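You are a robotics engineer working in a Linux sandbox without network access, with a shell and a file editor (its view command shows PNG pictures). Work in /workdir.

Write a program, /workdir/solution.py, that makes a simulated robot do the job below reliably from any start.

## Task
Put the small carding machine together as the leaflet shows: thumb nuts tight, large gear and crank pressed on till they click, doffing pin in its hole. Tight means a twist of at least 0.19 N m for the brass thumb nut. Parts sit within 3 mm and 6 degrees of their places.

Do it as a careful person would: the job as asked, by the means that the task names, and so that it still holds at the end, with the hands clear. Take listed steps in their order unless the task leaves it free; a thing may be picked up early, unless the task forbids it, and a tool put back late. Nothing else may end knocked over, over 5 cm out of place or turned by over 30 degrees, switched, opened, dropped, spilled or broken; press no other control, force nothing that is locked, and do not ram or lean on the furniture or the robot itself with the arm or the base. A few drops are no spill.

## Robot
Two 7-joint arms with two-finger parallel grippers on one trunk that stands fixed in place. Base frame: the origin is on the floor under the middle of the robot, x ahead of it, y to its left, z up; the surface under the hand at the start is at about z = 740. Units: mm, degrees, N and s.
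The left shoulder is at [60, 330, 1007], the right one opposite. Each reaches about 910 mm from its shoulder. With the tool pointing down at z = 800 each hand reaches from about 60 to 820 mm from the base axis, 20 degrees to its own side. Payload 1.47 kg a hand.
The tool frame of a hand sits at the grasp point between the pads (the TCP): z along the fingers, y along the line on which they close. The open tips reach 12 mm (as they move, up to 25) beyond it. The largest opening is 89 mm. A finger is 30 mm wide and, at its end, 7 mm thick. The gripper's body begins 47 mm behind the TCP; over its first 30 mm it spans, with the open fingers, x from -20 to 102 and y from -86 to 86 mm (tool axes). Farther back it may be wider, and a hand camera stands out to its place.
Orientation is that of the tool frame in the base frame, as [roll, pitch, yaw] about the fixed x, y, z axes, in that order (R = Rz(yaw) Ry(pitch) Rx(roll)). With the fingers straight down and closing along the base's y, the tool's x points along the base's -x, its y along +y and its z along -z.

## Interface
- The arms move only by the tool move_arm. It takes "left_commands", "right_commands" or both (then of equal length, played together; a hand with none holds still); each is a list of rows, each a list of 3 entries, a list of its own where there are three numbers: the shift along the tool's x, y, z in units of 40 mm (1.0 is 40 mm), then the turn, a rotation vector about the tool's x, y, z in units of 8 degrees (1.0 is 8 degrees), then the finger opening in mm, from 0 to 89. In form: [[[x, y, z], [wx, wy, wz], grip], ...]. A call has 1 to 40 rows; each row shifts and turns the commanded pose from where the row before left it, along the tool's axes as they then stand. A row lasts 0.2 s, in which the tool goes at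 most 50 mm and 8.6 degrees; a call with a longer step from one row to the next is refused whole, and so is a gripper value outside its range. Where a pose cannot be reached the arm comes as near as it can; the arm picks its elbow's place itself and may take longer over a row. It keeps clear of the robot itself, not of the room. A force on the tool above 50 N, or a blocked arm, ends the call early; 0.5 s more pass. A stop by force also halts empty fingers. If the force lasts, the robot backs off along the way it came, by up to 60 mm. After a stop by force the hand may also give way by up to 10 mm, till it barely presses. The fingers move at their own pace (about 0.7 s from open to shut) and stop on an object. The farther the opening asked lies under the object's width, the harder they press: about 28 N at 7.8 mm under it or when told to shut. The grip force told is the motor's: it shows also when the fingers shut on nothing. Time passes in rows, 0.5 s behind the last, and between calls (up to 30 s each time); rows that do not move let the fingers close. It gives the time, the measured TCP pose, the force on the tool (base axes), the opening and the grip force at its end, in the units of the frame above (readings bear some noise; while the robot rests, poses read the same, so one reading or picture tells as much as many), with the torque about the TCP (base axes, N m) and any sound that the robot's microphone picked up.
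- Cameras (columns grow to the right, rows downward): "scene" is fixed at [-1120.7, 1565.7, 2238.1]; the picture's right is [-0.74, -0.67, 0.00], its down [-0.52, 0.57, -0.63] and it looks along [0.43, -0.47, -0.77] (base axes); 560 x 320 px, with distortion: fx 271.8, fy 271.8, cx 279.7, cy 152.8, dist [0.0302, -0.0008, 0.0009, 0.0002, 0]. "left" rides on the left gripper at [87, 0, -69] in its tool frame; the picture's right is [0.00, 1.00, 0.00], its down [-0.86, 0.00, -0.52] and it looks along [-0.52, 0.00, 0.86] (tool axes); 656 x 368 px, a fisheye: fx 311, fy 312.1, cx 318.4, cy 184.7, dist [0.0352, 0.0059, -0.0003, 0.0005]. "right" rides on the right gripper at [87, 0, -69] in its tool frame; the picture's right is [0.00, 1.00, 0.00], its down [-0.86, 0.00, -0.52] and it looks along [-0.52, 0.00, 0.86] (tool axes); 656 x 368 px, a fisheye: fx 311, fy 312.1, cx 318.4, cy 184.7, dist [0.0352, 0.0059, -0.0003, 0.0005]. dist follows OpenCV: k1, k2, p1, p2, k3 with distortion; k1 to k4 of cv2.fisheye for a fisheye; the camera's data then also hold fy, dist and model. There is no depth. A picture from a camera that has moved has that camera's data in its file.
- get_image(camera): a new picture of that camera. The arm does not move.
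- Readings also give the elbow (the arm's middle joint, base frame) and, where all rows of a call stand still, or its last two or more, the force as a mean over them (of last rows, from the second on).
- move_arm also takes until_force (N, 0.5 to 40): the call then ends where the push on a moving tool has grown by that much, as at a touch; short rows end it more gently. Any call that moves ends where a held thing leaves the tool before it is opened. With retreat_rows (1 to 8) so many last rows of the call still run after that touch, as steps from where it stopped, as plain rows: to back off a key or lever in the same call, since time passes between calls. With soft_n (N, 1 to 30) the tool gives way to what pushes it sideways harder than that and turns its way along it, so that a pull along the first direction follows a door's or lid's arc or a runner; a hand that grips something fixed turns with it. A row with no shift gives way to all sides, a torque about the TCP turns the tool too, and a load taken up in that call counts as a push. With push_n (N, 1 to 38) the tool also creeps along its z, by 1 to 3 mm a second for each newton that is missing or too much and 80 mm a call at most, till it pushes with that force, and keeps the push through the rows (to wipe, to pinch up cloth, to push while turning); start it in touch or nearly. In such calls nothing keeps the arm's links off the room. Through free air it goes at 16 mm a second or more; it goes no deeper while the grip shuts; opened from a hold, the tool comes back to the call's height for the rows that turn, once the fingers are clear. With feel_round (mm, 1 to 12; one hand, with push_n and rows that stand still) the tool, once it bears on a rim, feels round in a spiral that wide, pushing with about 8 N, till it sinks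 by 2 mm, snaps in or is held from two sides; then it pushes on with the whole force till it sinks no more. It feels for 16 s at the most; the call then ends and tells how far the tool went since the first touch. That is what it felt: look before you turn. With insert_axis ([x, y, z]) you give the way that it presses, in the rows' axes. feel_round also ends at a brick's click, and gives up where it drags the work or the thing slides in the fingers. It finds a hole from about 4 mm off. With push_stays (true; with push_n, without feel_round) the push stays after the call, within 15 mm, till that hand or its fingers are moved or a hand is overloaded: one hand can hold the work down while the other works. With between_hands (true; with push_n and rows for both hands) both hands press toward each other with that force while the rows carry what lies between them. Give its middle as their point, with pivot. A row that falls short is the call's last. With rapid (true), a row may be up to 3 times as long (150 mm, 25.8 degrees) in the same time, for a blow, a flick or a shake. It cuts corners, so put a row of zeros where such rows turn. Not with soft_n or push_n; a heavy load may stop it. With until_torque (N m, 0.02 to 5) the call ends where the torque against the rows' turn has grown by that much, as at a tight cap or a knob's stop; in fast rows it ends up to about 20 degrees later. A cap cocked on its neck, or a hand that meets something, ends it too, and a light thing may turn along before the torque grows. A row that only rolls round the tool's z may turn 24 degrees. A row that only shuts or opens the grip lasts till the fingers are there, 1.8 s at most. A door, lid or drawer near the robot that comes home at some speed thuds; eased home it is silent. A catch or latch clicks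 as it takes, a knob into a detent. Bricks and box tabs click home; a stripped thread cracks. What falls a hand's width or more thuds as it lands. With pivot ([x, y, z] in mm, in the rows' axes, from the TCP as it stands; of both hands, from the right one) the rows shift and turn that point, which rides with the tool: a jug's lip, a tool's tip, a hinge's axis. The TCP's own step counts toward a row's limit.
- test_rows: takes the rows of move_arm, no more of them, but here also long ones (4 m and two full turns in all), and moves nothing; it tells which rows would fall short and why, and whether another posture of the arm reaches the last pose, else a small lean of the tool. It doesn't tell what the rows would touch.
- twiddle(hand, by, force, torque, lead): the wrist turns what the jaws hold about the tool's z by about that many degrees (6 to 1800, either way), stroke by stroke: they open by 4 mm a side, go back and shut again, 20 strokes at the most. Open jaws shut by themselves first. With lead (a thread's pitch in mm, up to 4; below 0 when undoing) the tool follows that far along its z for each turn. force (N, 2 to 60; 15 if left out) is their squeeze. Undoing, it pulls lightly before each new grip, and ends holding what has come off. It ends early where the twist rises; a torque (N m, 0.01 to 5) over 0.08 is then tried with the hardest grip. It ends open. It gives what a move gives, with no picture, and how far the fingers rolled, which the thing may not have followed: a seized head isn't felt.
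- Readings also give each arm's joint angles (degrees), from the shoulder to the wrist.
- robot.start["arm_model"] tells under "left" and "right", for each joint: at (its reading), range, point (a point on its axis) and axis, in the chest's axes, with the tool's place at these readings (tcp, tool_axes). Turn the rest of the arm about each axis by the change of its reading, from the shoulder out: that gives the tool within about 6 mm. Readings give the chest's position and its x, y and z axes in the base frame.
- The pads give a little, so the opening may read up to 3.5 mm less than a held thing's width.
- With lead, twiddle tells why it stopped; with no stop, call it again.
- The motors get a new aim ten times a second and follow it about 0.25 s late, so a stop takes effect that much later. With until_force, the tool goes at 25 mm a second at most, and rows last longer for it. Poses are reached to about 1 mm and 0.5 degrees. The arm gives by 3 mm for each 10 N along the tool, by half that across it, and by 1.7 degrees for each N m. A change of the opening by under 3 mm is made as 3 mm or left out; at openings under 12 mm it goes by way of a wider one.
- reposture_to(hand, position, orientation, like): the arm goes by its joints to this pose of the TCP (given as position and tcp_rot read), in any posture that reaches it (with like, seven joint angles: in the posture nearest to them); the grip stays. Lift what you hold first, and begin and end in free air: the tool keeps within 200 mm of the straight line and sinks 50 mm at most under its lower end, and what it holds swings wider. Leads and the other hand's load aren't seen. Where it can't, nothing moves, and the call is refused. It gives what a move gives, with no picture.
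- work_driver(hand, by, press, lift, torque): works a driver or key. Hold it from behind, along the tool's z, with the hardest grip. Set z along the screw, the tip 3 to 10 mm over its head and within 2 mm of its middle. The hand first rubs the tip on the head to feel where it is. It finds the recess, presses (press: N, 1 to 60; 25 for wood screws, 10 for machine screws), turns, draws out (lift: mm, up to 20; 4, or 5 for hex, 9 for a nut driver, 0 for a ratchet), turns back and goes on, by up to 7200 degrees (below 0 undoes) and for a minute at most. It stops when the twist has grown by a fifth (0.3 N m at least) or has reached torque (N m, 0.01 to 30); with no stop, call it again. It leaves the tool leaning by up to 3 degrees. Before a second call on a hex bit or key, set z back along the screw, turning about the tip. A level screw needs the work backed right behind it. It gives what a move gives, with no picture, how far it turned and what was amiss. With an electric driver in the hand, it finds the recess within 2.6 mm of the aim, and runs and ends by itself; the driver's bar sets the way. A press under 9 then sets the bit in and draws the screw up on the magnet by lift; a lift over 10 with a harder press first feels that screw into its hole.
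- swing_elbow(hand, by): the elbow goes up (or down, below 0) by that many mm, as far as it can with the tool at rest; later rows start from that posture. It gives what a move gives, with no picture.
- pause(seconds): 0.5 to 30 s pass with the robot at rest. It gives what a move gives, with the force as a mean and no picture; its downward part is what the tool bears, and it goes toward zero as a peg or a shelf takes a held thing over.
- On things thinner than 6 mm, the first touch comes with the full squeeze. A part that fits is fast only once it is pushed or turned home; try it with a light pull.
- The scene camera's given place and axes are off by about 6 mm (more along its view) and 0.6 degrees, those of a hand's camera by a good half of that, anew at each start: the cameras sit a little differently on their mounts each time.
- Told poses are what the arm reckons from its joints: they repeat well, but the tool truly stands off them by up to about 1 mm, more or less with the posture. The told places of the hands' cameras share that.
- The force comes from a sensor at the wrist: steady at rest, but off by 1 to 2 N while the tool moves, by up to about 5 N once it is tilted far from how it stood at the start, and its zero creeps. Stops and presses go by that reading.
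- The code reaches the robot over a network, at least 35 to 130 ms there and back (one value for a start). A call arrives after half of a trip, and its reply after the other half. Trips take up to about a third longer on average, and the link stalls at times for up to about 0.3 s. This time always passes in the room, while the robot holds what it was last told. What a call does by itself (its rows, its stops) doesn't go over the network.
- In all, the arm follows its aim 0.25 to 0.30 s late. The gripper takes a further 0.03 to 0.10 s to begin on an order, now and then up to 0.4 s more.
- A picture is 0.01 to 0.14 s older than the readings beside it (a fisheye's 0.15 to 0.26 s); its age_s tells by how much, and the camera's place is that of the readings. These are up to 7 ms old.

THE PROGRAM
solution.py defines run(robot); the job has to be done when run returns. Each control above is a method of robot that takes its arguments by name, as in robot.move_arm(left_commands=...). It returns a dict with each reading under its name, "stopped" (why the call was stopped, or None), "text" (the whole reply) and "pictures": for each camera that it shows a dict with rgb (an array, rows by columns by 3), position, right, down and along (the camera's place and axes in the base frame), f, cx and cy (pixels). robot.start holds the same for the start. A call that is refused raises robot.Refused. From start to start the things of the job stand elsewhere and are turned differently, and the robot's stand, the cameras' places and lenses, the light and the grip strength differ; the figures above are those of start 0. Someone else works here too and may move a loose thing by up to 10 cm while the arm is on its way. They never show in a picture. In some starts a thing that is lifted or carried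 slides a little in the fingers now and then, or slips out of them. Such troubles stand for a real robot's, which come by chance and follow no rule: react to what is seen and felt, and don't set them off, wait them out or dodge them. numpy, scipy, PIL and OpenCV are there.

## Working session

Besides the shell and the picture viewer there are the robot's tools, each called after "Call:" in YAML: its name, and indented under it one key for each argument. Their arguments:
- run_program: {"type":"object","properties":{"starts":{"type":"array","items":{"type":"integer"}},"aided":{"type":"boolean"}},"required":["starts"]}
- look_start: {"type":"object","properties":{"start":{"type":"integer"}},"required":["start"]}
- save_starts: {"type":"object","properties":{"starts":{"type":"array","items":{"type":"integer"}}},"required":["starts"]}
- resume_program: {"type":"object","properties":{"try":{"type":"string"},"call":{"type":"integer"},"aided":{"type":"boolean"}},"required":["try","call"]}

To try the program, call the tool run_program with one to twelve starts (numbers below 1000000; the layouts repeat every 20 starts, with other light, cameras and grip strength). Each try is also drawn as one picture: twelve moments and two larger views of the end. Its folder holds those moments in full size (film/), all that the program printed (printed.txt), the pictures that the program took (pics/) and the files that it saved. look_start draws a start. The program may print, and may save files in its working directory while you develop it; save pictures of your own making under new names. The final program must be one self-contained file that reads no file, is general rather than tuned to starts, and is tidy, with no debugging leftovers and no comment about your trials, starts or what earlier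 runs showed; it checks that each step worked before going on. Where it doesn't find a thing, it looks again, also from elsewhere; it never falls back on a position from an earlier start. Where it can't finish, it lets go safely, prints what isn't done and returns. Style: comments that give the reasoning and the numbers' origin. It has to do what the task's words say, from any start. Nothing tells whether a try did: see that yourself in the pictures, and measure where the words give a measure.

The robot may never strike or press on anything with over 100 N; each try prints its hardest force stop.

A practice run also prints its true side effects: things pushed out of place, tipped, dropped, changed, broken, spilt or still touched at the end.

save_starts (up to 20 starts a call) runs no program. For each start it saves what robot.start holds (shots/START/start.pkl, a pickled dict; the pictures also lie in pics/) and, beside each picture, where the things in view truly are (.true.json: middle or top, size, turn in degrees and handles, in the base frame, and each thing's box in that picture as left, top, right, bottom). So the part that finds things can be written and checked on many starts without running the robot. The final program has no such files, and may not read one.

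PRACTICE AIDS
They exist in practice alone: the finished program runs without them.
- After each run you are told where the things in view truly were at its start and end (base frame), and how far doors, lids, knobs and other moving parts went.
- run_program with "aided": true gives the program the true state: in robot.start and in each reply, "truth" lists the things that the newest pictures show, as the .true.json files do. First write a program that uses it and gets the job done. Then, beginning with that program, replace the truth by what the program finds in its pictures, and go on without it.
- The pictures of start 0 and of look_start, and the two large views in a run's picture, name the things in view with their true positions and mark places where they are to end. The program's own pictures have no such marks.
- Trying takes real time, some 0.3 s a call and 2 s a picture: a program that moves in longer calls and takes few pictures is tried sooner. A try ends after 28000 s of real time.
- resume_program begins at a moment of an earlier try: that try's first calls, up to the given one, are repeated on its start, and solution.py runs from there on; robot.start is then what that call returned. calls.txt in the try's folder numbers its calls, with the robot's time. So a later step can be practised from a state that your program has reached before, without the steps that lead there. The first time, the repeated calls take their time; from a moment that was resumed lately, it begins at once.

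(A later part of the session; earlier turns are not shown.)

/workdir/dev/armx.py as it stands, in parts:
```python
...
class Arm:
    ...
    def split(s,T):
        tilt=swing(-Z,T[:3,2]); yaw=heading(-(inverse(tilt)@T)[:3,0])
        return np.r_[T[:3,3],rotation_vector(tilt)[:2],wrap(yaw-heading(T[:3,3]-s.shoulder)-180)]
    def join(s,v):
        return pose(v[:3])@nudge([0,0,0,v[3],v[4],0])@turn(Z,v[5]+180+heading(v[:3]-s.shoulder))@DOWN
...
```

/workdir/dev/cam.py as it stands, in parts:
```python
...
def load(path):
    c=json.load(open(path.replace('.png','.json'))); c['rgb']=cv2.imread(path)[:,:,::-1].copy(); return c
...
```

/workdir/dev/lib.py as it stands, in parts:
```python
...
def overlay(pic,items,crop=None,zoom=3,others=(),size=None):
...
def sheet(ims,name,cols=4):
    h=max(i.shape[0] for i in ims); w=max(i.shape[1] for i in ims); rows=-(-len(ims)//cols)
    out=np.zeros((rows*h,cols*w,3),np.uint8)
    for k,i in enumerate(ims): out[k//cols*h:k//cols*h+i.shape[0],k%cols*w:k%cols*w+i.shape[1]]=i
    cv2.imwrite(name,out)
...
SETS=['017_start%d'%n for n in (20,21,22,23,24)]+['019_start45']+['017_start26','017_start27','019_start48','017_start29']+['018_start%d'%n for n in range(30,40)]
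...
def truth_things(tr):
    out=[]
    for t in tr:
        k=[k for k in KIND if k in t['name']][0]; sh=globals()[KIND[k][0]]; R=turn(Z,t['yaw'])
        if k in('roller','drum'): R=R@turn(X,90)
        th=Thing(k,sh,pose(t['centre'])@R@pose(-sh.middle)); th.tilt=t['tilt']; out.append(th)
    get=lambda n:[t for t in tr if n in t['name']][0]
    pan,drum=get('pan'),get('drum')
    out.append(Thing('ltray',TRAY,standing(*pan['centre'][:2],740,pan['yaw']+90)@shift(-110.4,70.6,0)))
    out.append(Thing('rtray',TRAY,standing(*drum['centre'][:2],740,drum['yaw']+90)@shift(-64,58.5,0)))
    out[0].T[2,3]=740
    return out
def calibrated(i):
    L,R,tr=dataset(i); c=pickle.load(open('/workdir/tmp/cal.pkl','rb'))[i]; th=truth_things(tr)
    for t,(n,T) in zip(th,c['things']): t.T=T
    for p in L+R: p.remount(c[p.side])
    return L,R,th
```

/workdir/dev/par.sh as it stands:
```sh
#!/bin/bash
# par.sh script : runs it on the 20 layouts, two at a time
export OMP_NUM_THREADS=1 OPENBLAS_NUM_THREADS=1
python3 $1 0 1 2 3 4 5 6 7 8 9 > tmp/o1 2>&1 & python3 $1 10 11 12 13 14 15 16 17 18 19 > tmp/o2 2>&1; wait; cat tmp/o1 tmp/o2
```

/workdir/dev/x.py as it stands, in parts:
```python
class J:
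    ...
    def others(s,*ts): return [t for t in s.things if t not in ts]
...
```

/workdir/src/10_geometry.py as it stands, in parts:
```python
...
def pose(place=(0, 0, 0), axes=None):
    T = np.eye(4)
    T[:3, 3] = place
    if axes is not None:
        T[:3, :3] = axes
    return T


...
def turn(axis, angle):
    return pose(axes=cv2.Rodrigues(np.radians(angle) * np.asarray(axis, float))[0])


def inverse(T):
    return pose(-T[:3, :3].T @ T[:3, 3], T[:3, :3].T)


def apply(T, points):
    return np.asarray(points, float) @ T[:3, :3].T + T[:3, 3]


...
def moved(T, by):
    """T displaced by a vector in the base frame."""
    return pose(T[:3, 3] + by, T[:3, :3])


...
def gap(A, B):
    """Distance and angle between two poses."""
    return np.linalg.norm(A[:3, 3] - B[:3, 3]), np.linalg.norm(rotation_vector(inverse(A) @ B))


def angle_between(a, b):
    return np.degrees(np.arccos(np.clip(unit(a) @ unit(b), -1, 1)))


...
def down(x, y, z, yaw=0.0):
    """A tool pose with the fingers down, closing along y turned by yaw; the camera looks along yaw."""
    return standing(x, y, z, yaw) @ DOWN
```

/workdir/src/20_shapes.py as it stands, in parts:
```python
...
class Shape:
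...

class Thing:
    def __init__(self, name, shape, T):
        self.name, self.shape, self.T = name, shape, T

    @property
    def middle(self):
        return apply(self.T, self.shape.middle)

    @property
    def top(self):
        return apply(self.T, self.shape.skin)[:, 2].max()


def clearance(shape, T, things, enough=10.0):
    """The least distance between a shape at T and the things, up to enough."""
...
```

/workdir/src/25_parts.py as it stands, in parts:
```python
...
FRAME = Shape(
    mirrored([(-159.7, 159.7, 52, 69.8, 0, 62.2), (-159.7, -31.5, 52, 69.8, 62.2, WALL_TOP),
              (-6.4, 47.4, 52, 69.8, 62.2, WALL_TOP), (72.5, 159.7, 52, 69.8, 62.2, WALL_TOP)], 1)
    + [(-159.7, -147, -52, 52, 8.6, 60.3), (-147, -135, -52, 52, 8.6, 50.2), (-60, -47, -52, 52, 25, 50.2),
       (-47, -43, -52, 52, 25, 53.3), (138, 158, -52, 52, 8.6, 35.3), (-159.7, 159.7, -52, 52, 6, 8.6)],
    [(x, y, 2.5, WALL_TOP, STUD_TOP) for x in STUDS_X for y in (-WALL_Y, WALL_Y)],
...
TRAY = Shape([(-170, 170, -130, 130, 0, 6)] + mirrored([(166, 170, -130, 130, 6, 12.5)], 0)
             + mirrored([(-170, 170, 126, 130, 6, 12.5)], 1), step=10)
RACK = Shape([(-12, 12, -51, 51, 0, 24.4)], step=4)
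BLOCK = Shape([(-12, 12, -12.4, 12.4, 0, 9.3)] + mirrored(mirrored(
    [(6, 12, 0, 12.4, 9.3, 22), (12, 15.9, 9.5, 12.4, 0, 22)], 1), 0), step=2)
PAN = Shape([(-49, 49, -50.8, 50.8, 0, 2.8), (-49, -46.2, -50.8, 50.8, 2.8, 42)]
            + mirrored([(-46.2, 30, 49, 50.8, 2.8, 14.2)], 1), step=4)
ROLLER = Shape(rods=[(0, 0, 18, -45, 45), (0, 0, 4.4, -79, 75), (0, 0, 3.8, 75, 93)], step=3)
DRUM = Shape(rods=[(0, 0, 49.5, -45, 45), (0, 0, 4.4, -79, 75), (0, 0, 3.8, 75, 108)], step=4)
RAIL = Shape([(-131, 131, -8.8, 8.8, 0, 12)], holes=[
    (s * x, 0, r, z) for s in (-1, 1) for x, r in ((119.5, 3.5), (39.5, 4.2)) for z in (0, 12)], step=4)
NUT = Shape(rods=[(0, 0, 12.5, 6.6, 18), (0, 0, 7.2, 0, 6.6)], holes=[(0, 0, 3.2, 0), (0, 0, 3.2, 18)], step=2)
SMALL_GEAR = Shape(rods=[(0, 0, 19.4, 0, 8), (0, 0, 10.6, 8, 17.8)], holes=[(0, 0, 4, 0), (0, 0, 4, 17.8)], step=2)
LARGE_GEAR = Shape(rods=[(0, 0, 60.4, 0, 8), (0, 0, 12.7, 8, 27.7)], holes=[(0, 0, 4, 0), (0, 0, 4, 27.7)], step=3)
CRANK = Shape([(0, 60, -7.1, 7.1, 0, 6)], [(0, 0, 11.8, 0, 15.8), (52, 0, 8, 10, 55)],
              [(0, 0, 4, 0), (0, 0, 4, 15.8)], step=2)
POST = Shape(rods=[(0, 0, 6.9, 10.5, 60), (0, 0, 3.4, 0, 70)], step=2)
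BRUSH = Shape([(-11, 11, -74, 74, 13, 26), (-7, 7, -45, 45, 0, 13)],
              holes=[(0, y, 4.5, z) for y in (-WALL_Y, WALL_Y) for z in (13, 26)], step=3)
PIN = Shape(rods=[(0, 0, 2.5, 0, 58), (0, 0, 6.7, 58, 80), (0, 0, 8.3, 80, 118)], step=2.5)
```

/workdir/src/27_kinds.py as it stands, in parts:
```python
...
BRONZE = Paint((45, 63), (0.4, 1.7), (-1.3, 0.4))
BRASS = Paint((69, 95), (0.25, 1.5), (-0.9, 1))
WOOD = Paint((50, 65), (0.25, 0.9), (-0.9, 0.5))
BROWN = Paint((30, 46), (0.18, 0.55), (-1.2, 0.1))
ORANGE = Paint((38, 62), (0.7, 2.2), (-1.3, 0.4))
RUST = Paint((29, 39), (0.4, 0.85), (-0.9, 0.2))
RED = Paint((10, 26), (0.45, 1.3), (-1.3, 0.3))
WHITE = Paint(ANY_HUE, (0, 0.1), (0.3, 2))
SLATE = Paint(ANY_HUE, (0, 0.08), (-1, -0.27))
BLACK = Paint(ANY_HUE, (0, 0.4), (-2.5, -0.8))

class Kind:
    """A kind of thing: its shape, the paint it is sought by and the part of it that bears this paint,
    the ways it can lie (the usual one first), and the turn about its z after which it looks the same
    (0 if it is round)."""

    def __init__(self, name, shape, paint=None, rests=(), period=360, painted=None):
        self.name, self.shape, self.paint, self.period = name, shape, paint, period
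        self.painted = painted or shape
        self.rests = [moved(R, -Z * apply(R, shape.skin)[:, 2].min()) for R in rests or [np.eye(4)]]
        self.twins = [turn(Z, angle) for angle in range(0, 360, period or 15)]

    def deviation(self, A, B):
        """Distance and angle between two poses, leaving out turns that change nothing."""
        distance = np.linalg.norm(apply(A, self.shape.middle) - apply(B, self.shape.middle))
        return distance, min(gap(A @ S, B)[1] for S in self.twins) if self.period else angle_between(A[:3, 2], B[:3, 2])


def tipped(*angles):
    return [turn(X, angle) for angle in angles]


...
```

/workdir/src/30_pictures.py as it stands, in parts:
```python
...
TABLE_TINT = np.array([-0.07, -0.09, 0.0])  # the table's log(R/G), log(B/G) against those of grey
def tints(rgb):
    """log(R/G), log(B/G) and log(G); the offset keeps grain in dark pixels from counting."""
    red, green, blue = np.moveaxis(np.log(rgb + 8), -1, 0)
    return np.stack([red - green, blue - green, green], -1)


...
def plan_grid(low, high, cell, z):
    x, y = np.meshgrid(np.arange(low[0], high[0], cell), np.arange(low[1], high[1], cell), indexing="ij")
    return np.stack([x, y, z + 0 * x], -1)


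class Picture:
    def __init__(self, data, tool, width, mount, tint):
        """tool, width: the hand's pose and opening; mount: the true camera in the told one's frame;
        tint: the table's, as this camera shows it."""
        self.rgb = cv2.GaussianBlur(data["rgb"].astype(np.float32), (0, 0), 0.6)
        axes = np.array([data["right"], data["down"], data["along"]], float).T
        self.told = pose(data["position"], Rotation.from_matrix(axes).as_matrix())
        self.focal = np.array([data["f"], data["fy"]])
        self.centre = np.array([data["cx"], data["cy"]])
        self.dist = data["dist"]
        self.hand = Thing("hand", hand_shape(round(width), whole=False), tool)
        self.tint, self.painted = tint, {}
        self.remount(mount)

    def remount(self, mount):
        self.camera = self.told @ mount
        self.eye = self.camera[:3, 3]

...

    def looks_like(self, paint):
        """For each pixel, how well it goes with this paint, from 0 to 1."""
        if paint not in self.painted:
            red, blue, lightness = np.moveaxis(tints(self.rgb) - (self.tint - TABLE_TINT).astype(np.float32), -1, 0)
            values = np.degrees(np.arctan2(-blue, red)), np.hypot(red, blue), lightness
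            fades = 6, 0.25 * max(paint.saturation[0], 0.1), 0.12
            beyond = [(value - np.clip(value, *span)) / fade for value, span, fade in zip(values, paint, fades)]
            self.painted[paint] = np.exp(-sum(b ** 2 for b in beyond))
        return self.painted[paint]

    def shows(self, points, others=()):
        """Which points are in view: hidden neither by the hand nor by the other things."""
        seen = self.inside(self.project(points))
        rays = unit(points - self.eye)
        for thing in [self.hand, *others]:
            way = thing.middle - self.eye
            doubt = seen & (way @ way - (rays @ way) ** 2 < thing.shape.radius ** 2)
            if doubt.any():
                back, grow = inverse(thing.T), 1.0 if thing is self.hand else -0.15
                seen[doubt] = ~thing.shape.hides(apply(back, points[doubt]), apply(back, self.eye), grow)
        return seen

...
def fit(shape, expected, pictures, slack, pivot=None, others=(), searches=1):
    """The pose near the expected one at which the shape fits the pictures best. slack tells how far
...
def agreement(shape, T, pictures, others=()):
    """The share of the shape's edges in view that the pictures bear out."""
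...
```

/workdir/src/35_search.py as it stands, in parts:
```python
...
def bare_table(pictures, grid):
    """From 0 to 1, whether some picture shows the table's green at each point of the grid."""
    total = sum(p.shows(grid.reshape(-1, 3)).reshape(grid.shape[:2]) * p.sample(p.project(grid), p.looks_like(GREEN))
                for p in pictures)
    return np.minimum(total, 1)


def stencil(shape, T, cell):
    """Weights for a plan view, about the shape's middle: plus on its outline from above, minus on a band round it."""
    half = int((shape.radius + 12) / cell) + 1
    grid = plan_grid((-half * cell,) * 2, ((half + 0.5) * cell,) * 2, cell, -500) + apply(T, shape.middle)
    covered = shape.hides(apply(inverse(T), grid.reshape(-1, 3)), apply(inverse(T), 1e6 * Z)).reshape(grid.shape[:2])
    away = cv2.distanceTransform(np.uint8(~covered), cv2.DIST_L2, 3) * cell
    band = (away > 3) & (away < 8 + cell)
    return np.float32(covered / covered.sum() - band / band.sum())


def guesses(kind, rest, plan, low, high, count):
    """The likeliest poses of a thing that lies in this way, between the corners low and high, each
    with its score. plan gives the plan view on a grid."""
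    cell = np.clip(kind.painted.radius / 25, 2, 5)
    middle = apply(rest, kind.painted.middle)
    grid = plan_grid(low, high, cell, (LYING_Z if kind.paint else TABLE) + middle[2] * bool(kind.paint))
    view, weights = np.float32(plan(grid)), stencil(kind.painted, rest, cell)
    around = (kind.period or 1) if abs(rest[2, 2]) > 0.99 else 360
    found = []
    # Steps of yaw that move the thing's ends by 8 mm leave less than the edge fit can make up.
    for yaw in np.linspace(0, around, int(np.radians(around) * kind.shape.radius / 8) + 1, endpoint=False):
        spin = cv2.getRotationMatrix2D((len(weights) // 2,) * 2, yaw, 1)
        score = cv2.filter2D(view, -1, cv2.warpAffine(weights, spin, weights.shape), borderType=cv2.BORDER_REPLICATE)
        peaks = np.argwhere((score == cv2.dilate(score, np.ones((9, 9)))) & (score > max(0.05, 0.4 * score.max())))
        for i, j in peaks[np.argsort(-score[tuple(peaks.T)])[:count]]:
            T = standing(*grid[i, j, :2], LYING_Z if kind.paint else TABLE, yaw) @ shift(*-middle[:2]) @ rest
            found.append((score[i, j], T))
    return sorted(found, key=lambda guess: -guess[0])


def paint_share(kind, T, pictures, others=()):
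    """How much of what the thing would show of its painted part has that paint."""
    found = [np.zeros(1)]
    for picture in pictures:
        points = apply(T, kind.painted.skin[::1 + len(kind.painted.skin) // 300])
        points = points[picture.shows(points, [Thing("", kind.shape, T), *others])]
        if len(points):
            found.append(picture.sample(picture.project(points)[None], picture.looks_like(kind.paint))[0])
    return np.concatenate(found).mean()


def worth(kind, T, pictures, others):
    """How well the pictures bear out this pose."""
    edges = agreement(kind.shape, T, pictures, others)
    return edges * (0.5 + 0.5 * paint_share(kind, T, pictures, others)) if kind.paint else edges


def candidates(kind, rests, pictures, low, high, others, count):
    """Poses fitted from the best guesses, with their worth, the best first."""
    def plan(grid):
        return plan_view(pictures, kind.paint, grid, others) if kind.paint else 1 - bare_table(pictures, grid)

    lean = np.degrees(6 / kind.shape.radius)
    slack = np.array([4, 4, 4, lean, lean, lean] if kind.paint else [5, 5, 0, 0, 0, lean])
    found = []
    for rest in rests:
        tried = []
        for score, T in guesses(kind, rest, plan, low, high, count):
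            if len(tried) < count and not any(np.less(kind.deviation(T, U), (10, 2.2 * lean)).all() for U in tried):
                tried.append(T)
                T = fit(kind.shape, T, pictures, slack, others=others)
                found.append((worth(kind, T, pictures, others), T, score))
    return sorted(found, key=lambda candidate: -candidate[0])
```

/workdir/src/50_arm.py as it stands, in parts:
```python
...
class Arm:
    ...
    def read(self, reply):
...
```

View /workdir/start0/pics/000_scene.png

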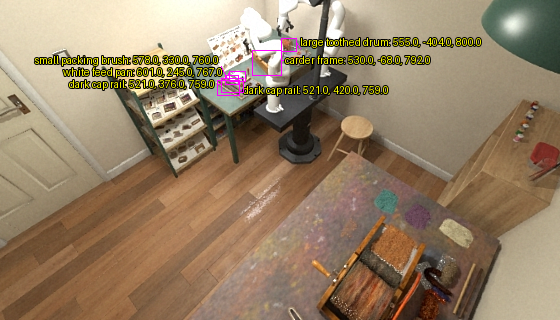

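```bash
cd /workdir && cat > tmp/v.py <<'E'
exec(open('dev/lib.py').read())
i=int(sys.argv[1])
L,R,th=calibrated(i)
sheet([p.raw[:,:,::-1] for p in L[:6]+[L[7],L[9]]+[R[1],R[3],R[7],R[8]]],'tmp/a.png',3)
E
python3 tmp/v.py 10
```

```text
(no output)
```

View /workdir/tmp/a.png

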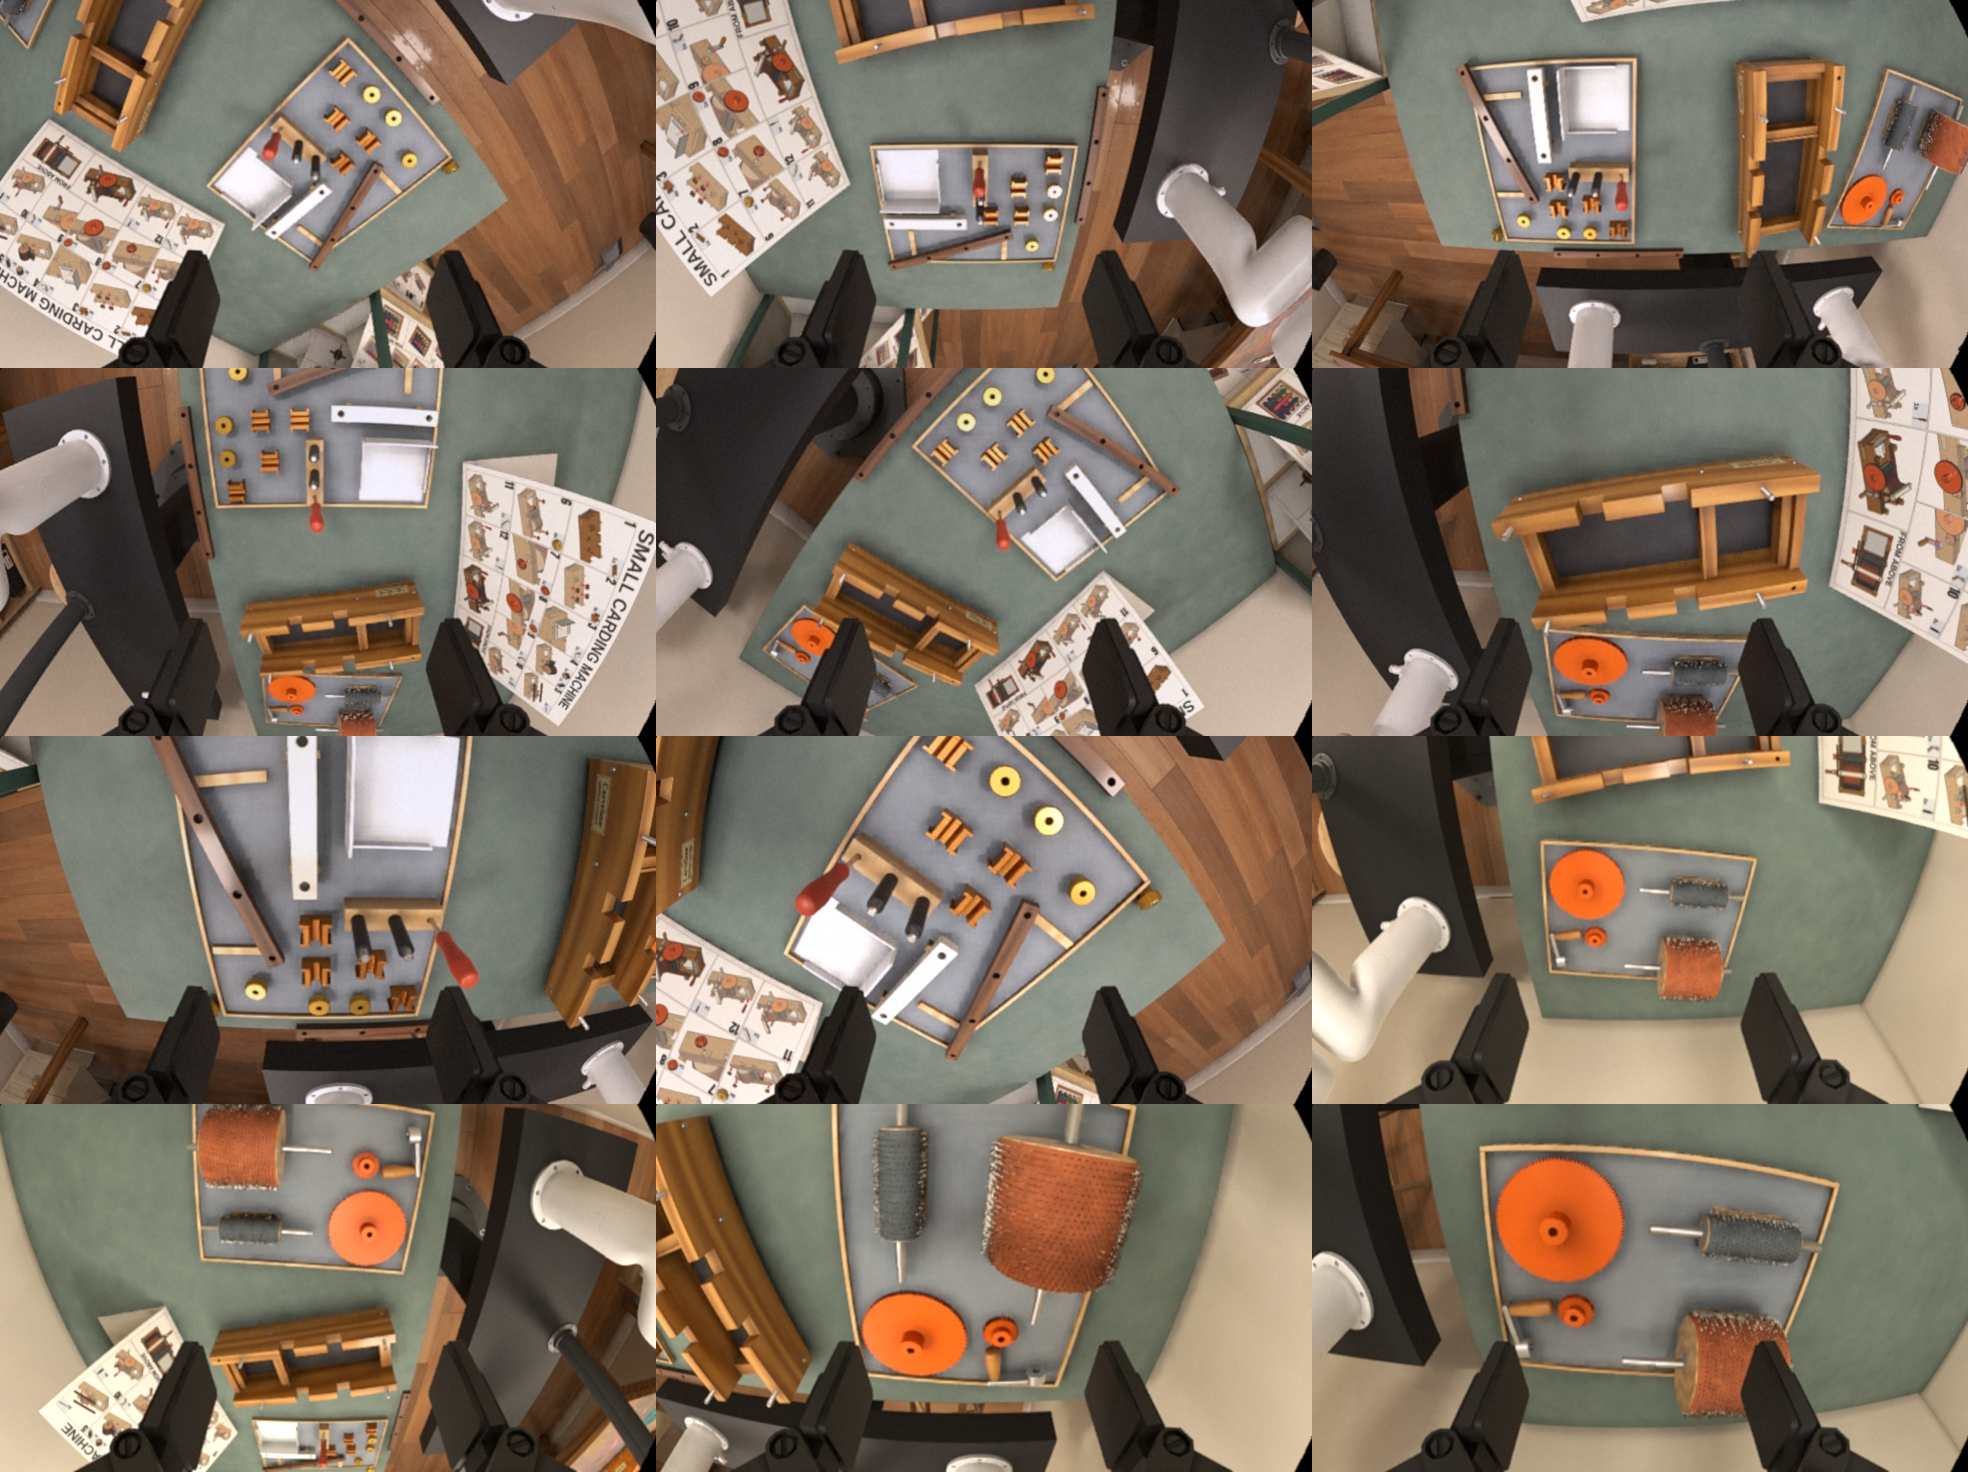

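```bash
cd /workdir
python3 - <<'E'
import re
s=open('src/35_search.py').read()
s=s.replace('''def stencil(shape, T, cell):
    """Weights for a plan view, about the shape's middle: plus on its outline from above, minus on a band round it."""
    half = int((shape.radius + 12) / cell) + 1''','''def stencil(shape, T, cell, blur):
    """Weights for a plan view, about the shape's middle: plus on its outline from above, minus on a
    band round it that starts beyond the view's blur."""
    half = int((shape.radius + 2 * blur + 6) / cell) + 1''')
s=s.replace("band = (away > 3) & (away < 8 + cell)","band = (away > blur) & (away < 2 * blur + 2 + cell)")
s=s.replace("stencil(kind.painted, rest, cell)","stencil(kind.painted, rest, cell, 3 if kind.paint else 12)")
open('src/35_search.py','w').write(s)
E
cat > tmp/g.py <<'E'
exec(open('dev/lib.py').read())
import time
NAME=dict(packing='brush',gear='small gear',ltray='tray',rtray='tray')
for i in map(int,sys.argv[1:]):
    L,R,th=calibrated(i); n=5 if SETS[i]>'018' else 4; out=[]; t0=time.time()
    for p in L+R: p.remount(np.eye(4))
    for name,count in (('tray',5),('frame',6)):
        k=KINDS[name]
        lo,hi=(200,-750),(900,750); P=L[:n]+R[:n]
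        C=candidates(k,k.rests[:1],P,lo,hi,[],count)
        ts=[t for t in th if NAME.get(t.name,t.name)==name]
        ok=lambda T: any(np.less(k.deviation(T,t.T),(6,3)).all() for t in ts)
        out.append(f'{name[:4]}:'+','.join(f'{w:.2f}/{s:.2f}'+('*' if ok(T) else '') for w,T,s in C[:4]))
    print(i,' '.join(out),round(time.time()-t0))
E
dev/par.sh tmp/g.py; python3 -c "
import pickle;s=pickle.load(open('shots/0/start.pkl','rb'));print([j['range'] for j in s['arm_model']['left']['joints']] if 'joints' in s['arm_model']['left'] else s['arm_model']['left'])"
```

```text
0 tray:0.50/0.91*,0.49/0.95*,0.49/1.00,0.49/0.92* fram:0.38/0.98,0.34/0.89*,0.33/0.94*,0.29/0.92 4
1 tray:0.56/0.92*,0.55/0.98*,0.54/0.98*,0.54/0.92* fram:0.47/0.97*,0.47/0.92*,0.47/0.92*,0.36/0.97 4
2 tray:0.58/1.00*,0.58/0.93*,0.55/0.97*,0.54/0.91* fram:0.46/0.99*,0.43/0.95*,0.43/0.90*,0.34/0.99 6
3 tray:0.54/0.89*,0.53/0.88*,0.52/0.93*,0.52/0.99* fram:0.50/0.97*,0.50/0.89*,0.50/0.92*,0.37/0.92 4
4 tray:0.60/0.82*,0.47/0.96*,0.47/0.91*,0.47/0.85* fram:0.49/0.99*,0.49/0.90*,0.48/0.95*,0.34/0.92 4
5 tray:0.56/0.99*,0.55/0.93*,0.48/0.99*,0.47/0.95* fram:0.44/0.98*,0.44/0.93*,0.39/0.91*,0.33/0.98 7
6 tray:0.54/0.98*,0.54/0.95*,0.53/0.93*,0.48/0.92 fram:0.42/0.96*,0.42/0.91*,0.42/0.88*,0.28/0.88 6
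7 tray:0.54/0.90*,0.54/1.00*,0.53/0.84*,0.52/0.94* fram:0.45/0.95*,0.44/0.99*,0.44/0.91*,0.32/0.99 6
8 tray:0.53/0.91*,0.53/0.95*,0.50/0.96,0.50/0.99 fram:0.40/0.97*,0.38/0.93*,0.36/0.91*,0.33/0.93 5
9 tray:0.55/0.90*,0.55/0.96*,0.53/0.90*,0.51/0.86* fram:0.39/0.93,0.39/0.89,0.39/0.84,0.33/0.86 5
10 tray:0.52/1.00*,0.52/0.98*,0.52/0.94*,0.52/0.94* fram:0.41/0.95*,0.40/0.98*,0.40/0.91*,0.30/0.94 6
11 tray:0.53/0.83*,0.52/0.88*,0.51/0.95*,0.51/1.00* fram:0.43/0.97*,0.43/0.94*,0.43/0.89*,0.30/0.97 7
12 tray:0.54/0.92*,0.45/0.95*,0.44/0.97*,0.44/0.93* fram:0.39/0.98*,0.39/0.94*,0.38/0.91*,0.29/0.91 6
13 tray:0.48/0.98*,0.48/0.94*,0.47/0.98*,0.47/0.94* fram:0.38/0.99*,0.37/0.94*,0.35/0.93*,0.30/0.98 6
14 tray:0.56/0.91*,0.56/0.98*,0.49/0.98*,0.48/0.92* fram:0.46/0.99*,0.46/0.95*,0.46/0.91*,0.31/0.99 6
15 tray:0.55/0.91*,0.51/0.96*,0.49/0.90*,0.49/0.96* fram:0.42/0.94*,0.42/0.90*,0.41/0.99*,0.33/0.93 5
16 tray:0.58/0.92*,0.58/0.89*,0.57/0.99*,0.57/0.86* fram:0.50/0.95*,0.49/0.98*,0.48/0.91*,0.37/0.92 8
17 tray:0.54/1.00*,0.54/0.95*,0.54/0.94*,0.51/0.90* fram:0.43/0.97*,0.43/0.93*,0.38/0.93*,0.31/0.96 6
18 tray:0.49/0.88*,0.49/0.94*,0.43/0.97,0.42/1.00 fram:0.40/0.95*,0.38/0.98*,0.36/0.91*,0.32/0.93 5
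19 tray:0.59/0.96*,0.58/0.92*,0.57/1.00*,0.56/0.95* fram:0.50/0.99*,0.50/0.93*,0.50/0.93*,0.36/0.99 8
{'at': [37.76, -19.7, -14.56, 116.59, -4.92, 82.63, -155.39], 'range': [[-175.0, 175.0], [-116.0, 118.0], [-175.0, 175.0], [-3.0, 181.0], [-175.0, 175.0], [-95.0, 178.0], [-175.0, 175.0]], 'point': [[60.0, 330.0, 0.0], [60.0, 330.0, 0.0], [-18.1, 390.5, 275.8], [27.8, 371.6, 293.0], [348.3, 231.8, 325.2], [348.3, 231.8, 325.2], [417.3, 200.2, 228.0]], 'axis': [[0.0, 0.0, -1.0], [0.6124, 0.7906, 0.0], [0.2665, -0.2064, -0.9415], [0.4056, 0.9101, -0.0848], [-0.9012, 0.4136, 0.1296], [0.4172, 0.9088, 0.0003], [0.0011, -0.0009, 1.0]], 'slides': [False, False, False, False, False, False, False], 'tcp': [417.1, 200.3, 78.2], 'tool_axes': [[-1.0, 0.0008, 0.0011], [0.0008, 1.0, 0.0009], [-0.0011, 0.0009, -1.0]]}
```

```bash
cd /workdir && python3 - <<'E'
s=open('src/30_pictures.py').read()
a=s.index('    def looks_like'); b=s.index('    def shows')
s=s[:a]+'''    def looks_like(self, paint):
        """For each pixel, how well it goes with this paint, from 0 to 1. Where red is
        overexposed, the surface may be redder than it shows."""
        if paint not in self.painted:
            red, blue, lightness = np.moveaxis(tints(self.rgb) - (self.tint - TABLE_TINT).astype(np.float32), -1, 0)
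            red = red + np.float32([0, 0.3, 0.6])[:, None, None] * (self.rgb[..., 0] > 245)
            values = np.degrees(np.arctan2(-blue, red)), np.hypot(red, blue), lightness
            fades = 6, 0.25 * max(paint.saturation[0], 0.1), 0.12
            beyond = [(value - np.clip(value, *span)) / fade for value, span, fade in zip(values, paint, fades)]
            self.painted[paint] = np.exp(-sum(b ** 2 for b in beyond)).max(0)
        return self.painted[paint]

'''+s[b:]
s=s.replace('''    return np.concatenate(found).mean()




def plan_view''','''    return np.concatenate(found).mean()


def plan_view''')
open('src/30_pictures.py','w').write(s)

s=open('src/20_shapes.py').read()
s=s.replace('''class Thing:
    def __init__(self, name, shape, T):
        self.name, self.shape, self.T = name, shape, T
''','''class Thing:
    def __init__(self, shape, T, kind=None):
        self.shape, self.T, self.kind = shape, T, kind
        self.seat = None  # its pose in the frame, once it is built in
''')
open('src/20_shapes.py','w').write(s)
for f in ('src/30_pictures.py','src/35_search.py'):
    s=open(f).read()
    s=s.replace('Thing("hand", hand_shape','Thing(hand_shape').replace('Thing("", ','Thing(')
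    open(f,'w').write(s)

s=open('src/27_kinds.py').read()
a=s.index('class Kind'); b=s.index('    def deviation')
s=s[:a]+'''class Kind:
    """A kind of thing: how many there are, their shape, the paint they are sought by, the ways they
    can lie (the usual one first), and the turn about z after which they look the same (0 if round).
    painted is the piece that bears the paint, telling the piece that shows which way round one lies."""

    def __init__(self, name, count, shape, paint=None, rests=(), period=360, painted=None, telling=None):
        self.name, self.count, self.shape, self.paint, self.period = name, count, shape, paint, period
        self.painted, self.telling = painted or shape, telling
        self.rests = [moved(R, -Z * apply(R, shape.skin)[:, 2].min()) for R in rests or [np.eye(4)]]
        self.twins = [turn(Z, angle) for angle in range(0, 360, period or 15)]

'''+s[b:]
a=s.index('KINDS = ')
s=s[:a]+'''def rods_of(shape, first, last=None):
    return Shape(rods=shape.rods[first:last], step=2)


KINDS = {kind.name: kind for kind in [
    Kind("tray", 2, TRAY, period=180),
    Kind("frame", 1, FRAME),
    Kind("drum", 1, DRUM, RUST, tipped(90), 0, rods_of(DRUM, 0, 1), Shape(rods=[(0, 0, 3.8, 82, 108)])),
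    Kind("large gear", 1, LARGE_GEAR, ORANGE, tipped(0, 155), 0),
    Kind("small gear", 1, SMALL_GEAR, ORANGE, tipped(0, 180, 132, 25), 0),
    Kind("roller", 1, ROLLER, SLATE, tipped(90), 0, rods_of(ROLLER, 0, 1), Shape(rods=[(0, 0, 3.8, 81, 93)], step=1)),
    Kind("crank", 1, CRANK, WOOD, tipped(0, 90, -90), painted=rods_of(CRANK, 1)),
    Kind("pan", 1, PAN, WHITE),
    Kind("brush", 1, BRUSH, WHITE, tipped(0, 180) + [turn(Y, 90)], 180),
    Kind("rail", 2, RAIL, BROWN, tipped(0, 90), 180),
    Kind("rack", 1, RACK, WOOD, period=180),
    Kind("pin", 1, PIN, RED, tipped(0, 90), 0, rods_of(PIN, 1)),
    Kind("post", 2, POST, BLACK, tipped(0, 90), 0, rods_of(POST, 0, 1)),
    Kind("nut", 4, NUT, BRASS, tipped(0, 25, 50, 90, 180), 0),
    Kind("block", 4, BLOCK, BRONZE, tipped(0, 90, 180) + [turn(Y, 90)], 180)]}
'''
s=s.replace('Kind("brush", 1, BRUSH, WHITE, tipped(0, 180) + [turn(Y, 90)], 180)','Kind("brush", 1, BRUSH, WHITE, [turn(Y, angle) for angle in (0, 90, 180)], 180)')
open('src/27_kinds.py','w').write(s)

s=open('dev/lib.py').read()
s=s.replace("th=Thing(k,sh,pose(t['centre'])@R@pose(-sh.middle)); th.tilt=t['tilt']","th=Thing(sh,pose(t['centre'])@R@pose(-sh.middle)); th.name=dict(packing='brush',gear='small gear').get(k,k); th.tilt=t['tilt']")
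s=s.replace("Thing('ltray',TRAY,","Thing(TRAY,").replace("Thing('rtray',TRAY,","Thing(TRAY,").replace("    out[0].T[2,3]=740","    out[0].T[2,3]=740; out[-1].name=out[-2].name='tray'")
open('dev/lib.py','w').write(s)
E
python3 - <<'E'
import json,glob
for i in (0,1,5,10,15):
    f=glob.glob(f'/workdir/shots/{i}/pics/*scene*.true.json')[0]
    print(i,[(t['name'].split()[-1],t['centre'],t['yaw'],t['tilt']) for t in json.load(open(f))['things'] if any(k in t['name'] for k in('rail','pin','post','brush'))])
E
```

```text
0 [('rail', [521.0, 420.0, 759.0], 0.0, 0), ('post', [481.0, 281.0, 795.0], -90.0, 0), ('rail', [521.0, 376.0, 759.0], 0.0, 0), ('post', [482.0, 245.0, 795.0], -90.0, 0), ('brush', [578.0, 330.0, 760.0], -90.0, 0), ('pin', [483.0, 207.0, 805.0], -90.0, 3)]
1 [('rail', [562.0, 519.0, 759.0], 0.0, 0), ('post', [522.0, 380.0, 795.0], -90.0, 0), ('rail', [562.0, 475.0, 759.0], 0.0, 0), ('post', [522.0, 344.0, 795.0], -90.0, 0), ('brush', [619.0, 429.0, 760.0], -90.0, 0), ('pin', [524.0, 306.0, 805.0], -90.0, 3)]
5 [('rail', [524.0, 528.0, 759.0], -6.0, 0), ('post', [472.0, 380.0, 795.0], -90.0, 0), ('rail', [512.0, 475.0, 759.0], 0.0, 0), ('post', [472.0, 344.0, 795.0], -90.0, 0), ('brush', [569.0, 429.0, 760.0], -90.0, 0), ('pin', [474.0, 306.0, 805.0], -90.0, 4)]
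10 [('rail', [534.0, 457.0, 759.0], 20.0, 0), ('post', [472.0, 330.0, 795.0], -90.0, 0), ('rail', [280.0, 268.0, 746.0], 91.0, 180), ('post', [472.0, 294.0, 795.0], -90.0, 0), ('brush', [569.0, 379.0, 760.0], -90.0, 0), ('pin', [474.0, 256.0, 805.0], -90.0, 3)]
15 [('rail', [512.0, 469.0, 759.0], 0.0, 0), ('post', [472.0, 330.0, 795.0], -90.0, 0), ('rail', [512.0, 425.0, 759.0], 0.0, 0), ('post', [472.0, 294.0, 795.0], -90.0, 0), ('brush', [569.0, 379.0, 760.0], -90.0, 0), ('pin', [474.0, 256.0, 805.0], -90.0, 3)]
```

```bash
cd /workdir && python3 - <<'E'
s=open('src/35_search.py').read()
a=s.index('def worth')
s=s[:a]+'''def worth(kind, T, pictures, others):
    """How well the pictures bear out this pose, by its edges and its paint."""
    edges = agreement(kind.shape, T, pictures, others)
    if kind.telling:
        edges = 0.7 * edges + 0.3 * agreement(kind.telling, T, pictures, [*others, Thing(kind.painted, T)])
    return edges * (0.5 + 0.5 * paint_share(kind, T, pictures, others)) if kind.paint else edges


def candidates(kind, rest, pictures, low, high, others):
    """Poses fitted from the best guesses, each with its worth."""
    def plan(grid):
        return plan_view(pictures, kind.paint, grid, others) if kind.paint else 1 - bare_table(pictures, grid)

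    lean = np.degrees(6 / kind.shape.radius)
    slack = np.array([4, 4, 4, lean, lean, lean] if kind.paint else [5, 5, 0, 0, 0, lean])
    # Where the paint doesn't show the yaw, each yaw is a guess of its own.
    count = 3 + 3 * kind.count if kind.period == 0 and abs(rest[2, 2]) > 0.99 or not kind.paint else 14 + 8 * kind.count
    tried, found = [], []
    for _, T in guesses(kind, rest, plan, low, high, count):
        if len(tried) < count and not any(np.less(kind.deviation(T, U), (10, 2.2 * lean)).all() for U in tried):
            tried.append(T)
            T = fit(kind.shape, T, pictures, slack, others=others)
            found.append((worth(kind, T, pictures, others), T))
    return found


def search(kind, count, pictures, low, high, others):
    """So many things of a kind, as far as there are any between the corners low and high: those
    that the pictures bear out best and that lie neither in each other nor in the others."""
    pool, found = [], []
    for rest in kind.rests:
        pool += candidates(kind, rest, pictures, low, high, others)
    for value, T in sorted(pool, key=lambda candidate: -candidate[0]):
        solid = [thing for thing in others + found if thing.kind.name != "rack"]
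        if len(found) < count and clearance(kind.shape, T, solid, 0) > -3 and all(
                kind.deviation(T, thing.T)[0] > 10 for thing in found):
            found.append(Thing(kind.shape, T, kind))
            found[-1].worth = value
    return found
'''
open('src/35_search.py','w').write(s)
s=open('src/27_kinds.py').read()
a=s.index('class Kind'); b=s.index('def tipped')
s=s[:a]+'''class Kind:
    """A kind of thing: how many there are, their shape, the paint they are sought by, the ways they
    can lie (the usual one first), the turn about z after which they look the same (0 if round), and
    whether they do so upside down. painted is the piece that bears the paint, telling the piece that
    shows which way round one lies."""

    def __init__(self, name, count, shape, paint=None, rests=(), period=360, flips=False, painted=None, telling=None):
        self.name, self.count, self.shape, self.paint, self.period = name, count, shape, paint, period
        self.painted, self.telling = painted or shape, telling
        self.rests = [moved(R, -Z * apply(R, shape.skin)[:, 2].min()) for R in rests or [np.eye(4)]]
        self.sides = [np.eye(4)] + [pose(shape.middle) @ turn(X, 180) @ pose(-shape.middle)] * flips
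        self.twins = [turn(Z, angle) @ side for angle in range(0, 360, period or 15) for side in self.sides]

    def deviation(self, A, B):
        """Distance and angle between two poses, leaving out turns that change nothing."""
        distance = np.linalg.norm(apply(A, self.shape.middle) - apply(B, self.shape.middle))
        if self.period:
            return distance, min(gap(A @ S, B)[1] for S in self.twins)
        return distance, min(angle_between((A @ S)[:3, 2], B[:3, 2]) for S in self.sides)


'''+s[b:]
s=s.replace("0, rods_of(DRUM, 0, 1), Shape(","0, False, rods_of(DRUM, 0, 1), Shape(").replace("0, rods_of(ROLLER, 0, 1), Shape(","0, False, rods_of(ROLLER, 0, 1), Shape(")
s=s.replace("BROWN, tipped(0, 90), 180)","BROWN, tipped(0, 90), 180, True)").replace("0, rods_of(PIN, 1))","0, painted=rods_of(PIN, 1))").replace("0, rods_of(POST, 0, 1))","0, True, rods_of(POST, 0, 1))")
open('src/27_kinds.py','w').write(s)
E
cat > tmp/g.py <<'E'
exec(open('dev/lib.py').read())
import time
for i in map(int,sys.argv[1:]):
    L,R,th=calibrated(i); out=[]; t0=time.time()
    known=[Thing(t.shape,t.T,KINDS[t.name]) for t in (th[0],th[-2],th[-1])]
    for name,k in list(KINDS.items())[2:]:
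        right=name in('drum','roller','crank','large gear','small gear')
        tray=th[-1] if right else th[-2]; P=(R if right else L)[-4:]
        lo,hi=tray.T[:2,3]-260,tray.T[:2,3]+260; t1=time.time()
        C=search(k,k.count+1,P,lo,hi,known); known+=C[:k.count]
        ts=[t for t in th if t.name==name]
        def mark(c):
            if len(ts)<k.count: return ''
            d=min((k.deviation(c.T,t.T) for t in ts),key=lambda d:d[0])
            return '' if d[0]<3 and (d[1]<8) else f'!{d[0]:.0f}/{d[1]:.0f}'
        out.append(f'{name[:3]} '+','.join(f'{100*c.worth:.0f}'+mark(c) for c in C[:k.count])+'|'+''.join(f'{100*c.worth:.0f}' for c in C[k.count:])+(f'({time.time()-t1:.0f}s)' if i==0 else ''))
    pickle.dump([(t.kind.name,t.T) for t in known],open(f'tmp/found{i}.pkl','wb'))
    print(i,' '.join(out),round(time.time()-t0),flush=True)
E
dev/par.sh tmp/g.py
```

```text
Still running in the background as job /tmp/bash_jobs.1000/8db096d73884 (pid 4291).
```

```bash
cd /workdir; cat tmp/o1 tmp/o2; ls /tmp/bash_jobs.1000/8db096d73884; ps aux | grep g.py | head
```

```text
0 dru 30!27/4|(3s) lar 66|(2s) sma 58|22(7s) rol 39|(3s) cra 61|37(11s) pan 51|34(3s) bru 54|43(7s) rai 57,54|39(6s) rac 55|47(2s) pin 47|19(5s) pos 44!265/85,38!14/1|37(6s) nut 72,67,62,61|(9s) blo 61,55,53,50|31(16s) 80
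1 dru 24!43/0| lar 65| sma 57|18 rol 38| cra 52|29 pan 52|23 bru 58|44 rai 63,61|41 rac 59|45 pin 53|22 pos 43!14/0,43!256/85|42 nut 75,69,66,66| blo 67,59,58,55|31 80
2 dru 35!41/2| lar 66| sma 63|24 rol 40| cra 63|41 pan 52|27 bru 57|37 rai 62,57|35 rac 58|41 pin 48|15 pos 47!10/1,44!15/0|35 nut 73,72,68,64| blo 67,61!1/180,60!1/179,58|25 83
3 dru 45| lar 66| sma 64|20 rol 38!3/1| cra 64|41 pan 44|19 bru 45!9/1|24 rai 57!5/1,54|33 rac 49|35 pin 47|23 pos 44!11/2,38!271/89|36 nut 69,62,59,57|27 blo 54,51,50!192/94,50|48 80
4 dru 26!46/6| lar 60| sma 58|30 rol 31!16/180| cra 58|46 pan 53|21 bru 57|47 rai 60,60|42 rac 54|33 pin 51|16 pos 48!11/0,44!11/1|38 nut 69,68,65,64| blo 57,57,54!1/180,53!1/179|31 65
5 dru 30!21/3| lar 70| sma 64|31 rol 44| cra 56|35 pan 55| bru 59|48 rai 65,62|41 rac 54|31 pin 51|18 pos 47!10/0,44!12/0|34 nut 73,72,70,55| blo 57!1/179,57!1/180,57,54!1/179|29 59
6 dru 44| lar 52| sma 62|21 rol 42| cra 55|45 pan 54|37 bru 50!10/0|45 rai 63,58|37 rac 55|35 pin 50|16 pos 52!139/86,50!11/0|43 nut 74,70,70,63| blo 64!1/179,59!1/179,58!1/179,55!1/180|47 57
7 dru 46| lar 61| sma 62|23 rol 45| cra 64|36 pan 49|33 bru 57|16 rai 61,59|36 rac 56|39 pin 49|17 pos 44!11/1,42!15/0|40 nut 73,71,67,58| blo 64,61!1/179,61,54|23 58
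8 dru 47| lar 71| sma 67|24 rol 47|19 cra 63|38 pan 60|24 bru 61|41 rai 64,64|38 rac 56|40 pin 53|17 pos 51!11/0,47!11/1|34 nut 72,72,65,61| blo 68!1/180,58!1/180,57!1/179,56|29 56
9 dru 24!41/0| lar 58| sma 61!9/179|59 rol 35!4/2| cra 54|34 pan 54|21 bru 56|47 rai 63,63|40 rac 58|42 pin 51|20 pos 47!13/0,46!14/0|46 nut 75,67,67,45| blo 65,60!1/180,60,59!1/180|42 56
10 dru 37| lar 71| sma 67|26 rol 41|17 cra 49|39 pan 57| bru 51!9/0|41 rai 60,59|40 rac 58|50 pin 51|22 pos 48!11/0,43!10/0|33 nut 69,64,62,61| blo 63,54,53!1/179,49!1/179|38 77
11 dru 42| lar 68| sma 66|20 rol 42|22 cra 59|40 pan 61|17 bru 49!8/0|41 rai 61,42!2/90|41 rac 55|44 pin 50|17 pos 49!208/83,48!9/1|43 nut 66,63,62,60| blo 61,54,54,51|44 94
12 dru 43| lar 67| sma 64|26 rol 41| cra 63|36 pan 56|18 bru 52|34 rai 63,62|38 rac 52|39 pin 46|15 pos 47!11/0,44!229/89|41 nut 66,66,58,49| blo 61!1/179,53!1/178,52,52|32 80
13 dru 45| lar 66| sma 65|19 rol 40| cra 63|37 pan 58|25 bru 44!18/1|43 rai 61,60|42 rac 58|50 pin 49|22 pos 51!11/0,48!11/1|38 nut 68,63,62,60| blo 66!1/180,59!1/179,56,56|38 76
14 dru 44| lar 70| sma 63|22 rol 42|12 cra 63|36 pan 52|19 bru 46!9/0|40 rai 56,54|45 rac 60|40 pin 48|18 pos 42!10/0,38!16/1|28 nut 70,67,58,58| blo 61,53,52,51|27 66
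15 dru 43| lar 64| sma 64|19 rol 41|38 cra 60|41 pan 57|20 bru 61|39 rai 64,63|38 rac 60|44 pin 52|15 pos 47!11/0,45!14/0|24 nut 73,68,67,66| blo 63,60,57,57|43 59
16 dru 44| lar 65| sma 65|17 rol 42| cra 62|39 pan 61|19 bru 61|43 rai 63,61|39 rac 57|42 pin 52|16 pos 67!136/87,48!10/0|47 nut 70,63,62,62| blo 66!1/180,61,57,57|31 60
17 dru 44| lar 69| sma 63|36 rol 42| cra 63|35 pan 57| bru 59| rai 64!1/12,63|41 rac 62|54 pin 52|12 pos 44!15/0,42!14/1|38 nut 72,71,63,60| blo 65,59,56!1/178,55|38 61
18 dru 46| lar 62| sma 62|26 rol 46| cra 60|37 pan 61|28 bru 61|38 rai 63,62|30 rac 56|48 pin 50|21 pos 46!11/1,46!11/1|27 nut 69,63,61,59| blo 62!1/180,56,56,53|30 58
19 dru 44| lar 68| sma 65|19 rol 43|12 cra 59|35 pan 63|17 bru 60|35 rai 68,64|44 rac 61|43 pin 53|16 pos 51!10/0,47!15/0|32 nut 69,67,66,61| blo 64!0/180,58,57,55|50 58
pid
rc
stderr
stdout
waiter
agent     4432  0.0  0.0   4320  2640 ?        S    17:02   0:00 grep g.py
```

```bash
cd /workdir && cat > tmp/v.py <<'E'
exec(open('dev/lib.py').read())
ims=[]
for i,name in ((1,'drum'),(4,'drum'),(3,'brush'),(13,'brush')):
    L,R,th=calibrated(i); k=KINDS[name]; P=(R if name=='drum' else L)[-4:]
    t=[t for t in th if t.name==name][0]; T=[T for n,T in pickle.load(open(f'tmp/found{i}.pkl','rb')) if n==name][0]
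    print(name,(inverse(t.T)@T)[:3,3],worth(k,t.T,P,[]),worth(k,T,P,[]))
    for p in P: ims.append(overlay(p,[(k.shape,t.T),(k.shape,T)],size=300))
    grid=plan_grid(t.middle[:2]-150,t.middle[:2]+150,1,747+apply(k.rests[0],k.painted.middle)[2])
    ims.append(cv2.cvtColor(np.uint8(np.clip(plan_view(P,k.paint,grid),0,1)*255),cv2.COLOR_GRAY2BGR))
sheet(ims,'tmp/a.png',5)
E
python3 tmp/v.py
```

```text
drum [  0.33  -1.25 -43.26] 0.3871556018469163 0.23808280664615278
drum [  3.88   4.21 -45.68] 0.31416776736971413 0.25916756844029587
brush [-1.75  9.09  1.66] 0.16441224675371832 0.451349767426643
brush [ 1.21 18.26  0.08] 0.3253691445842717 0.4396916299001851
```

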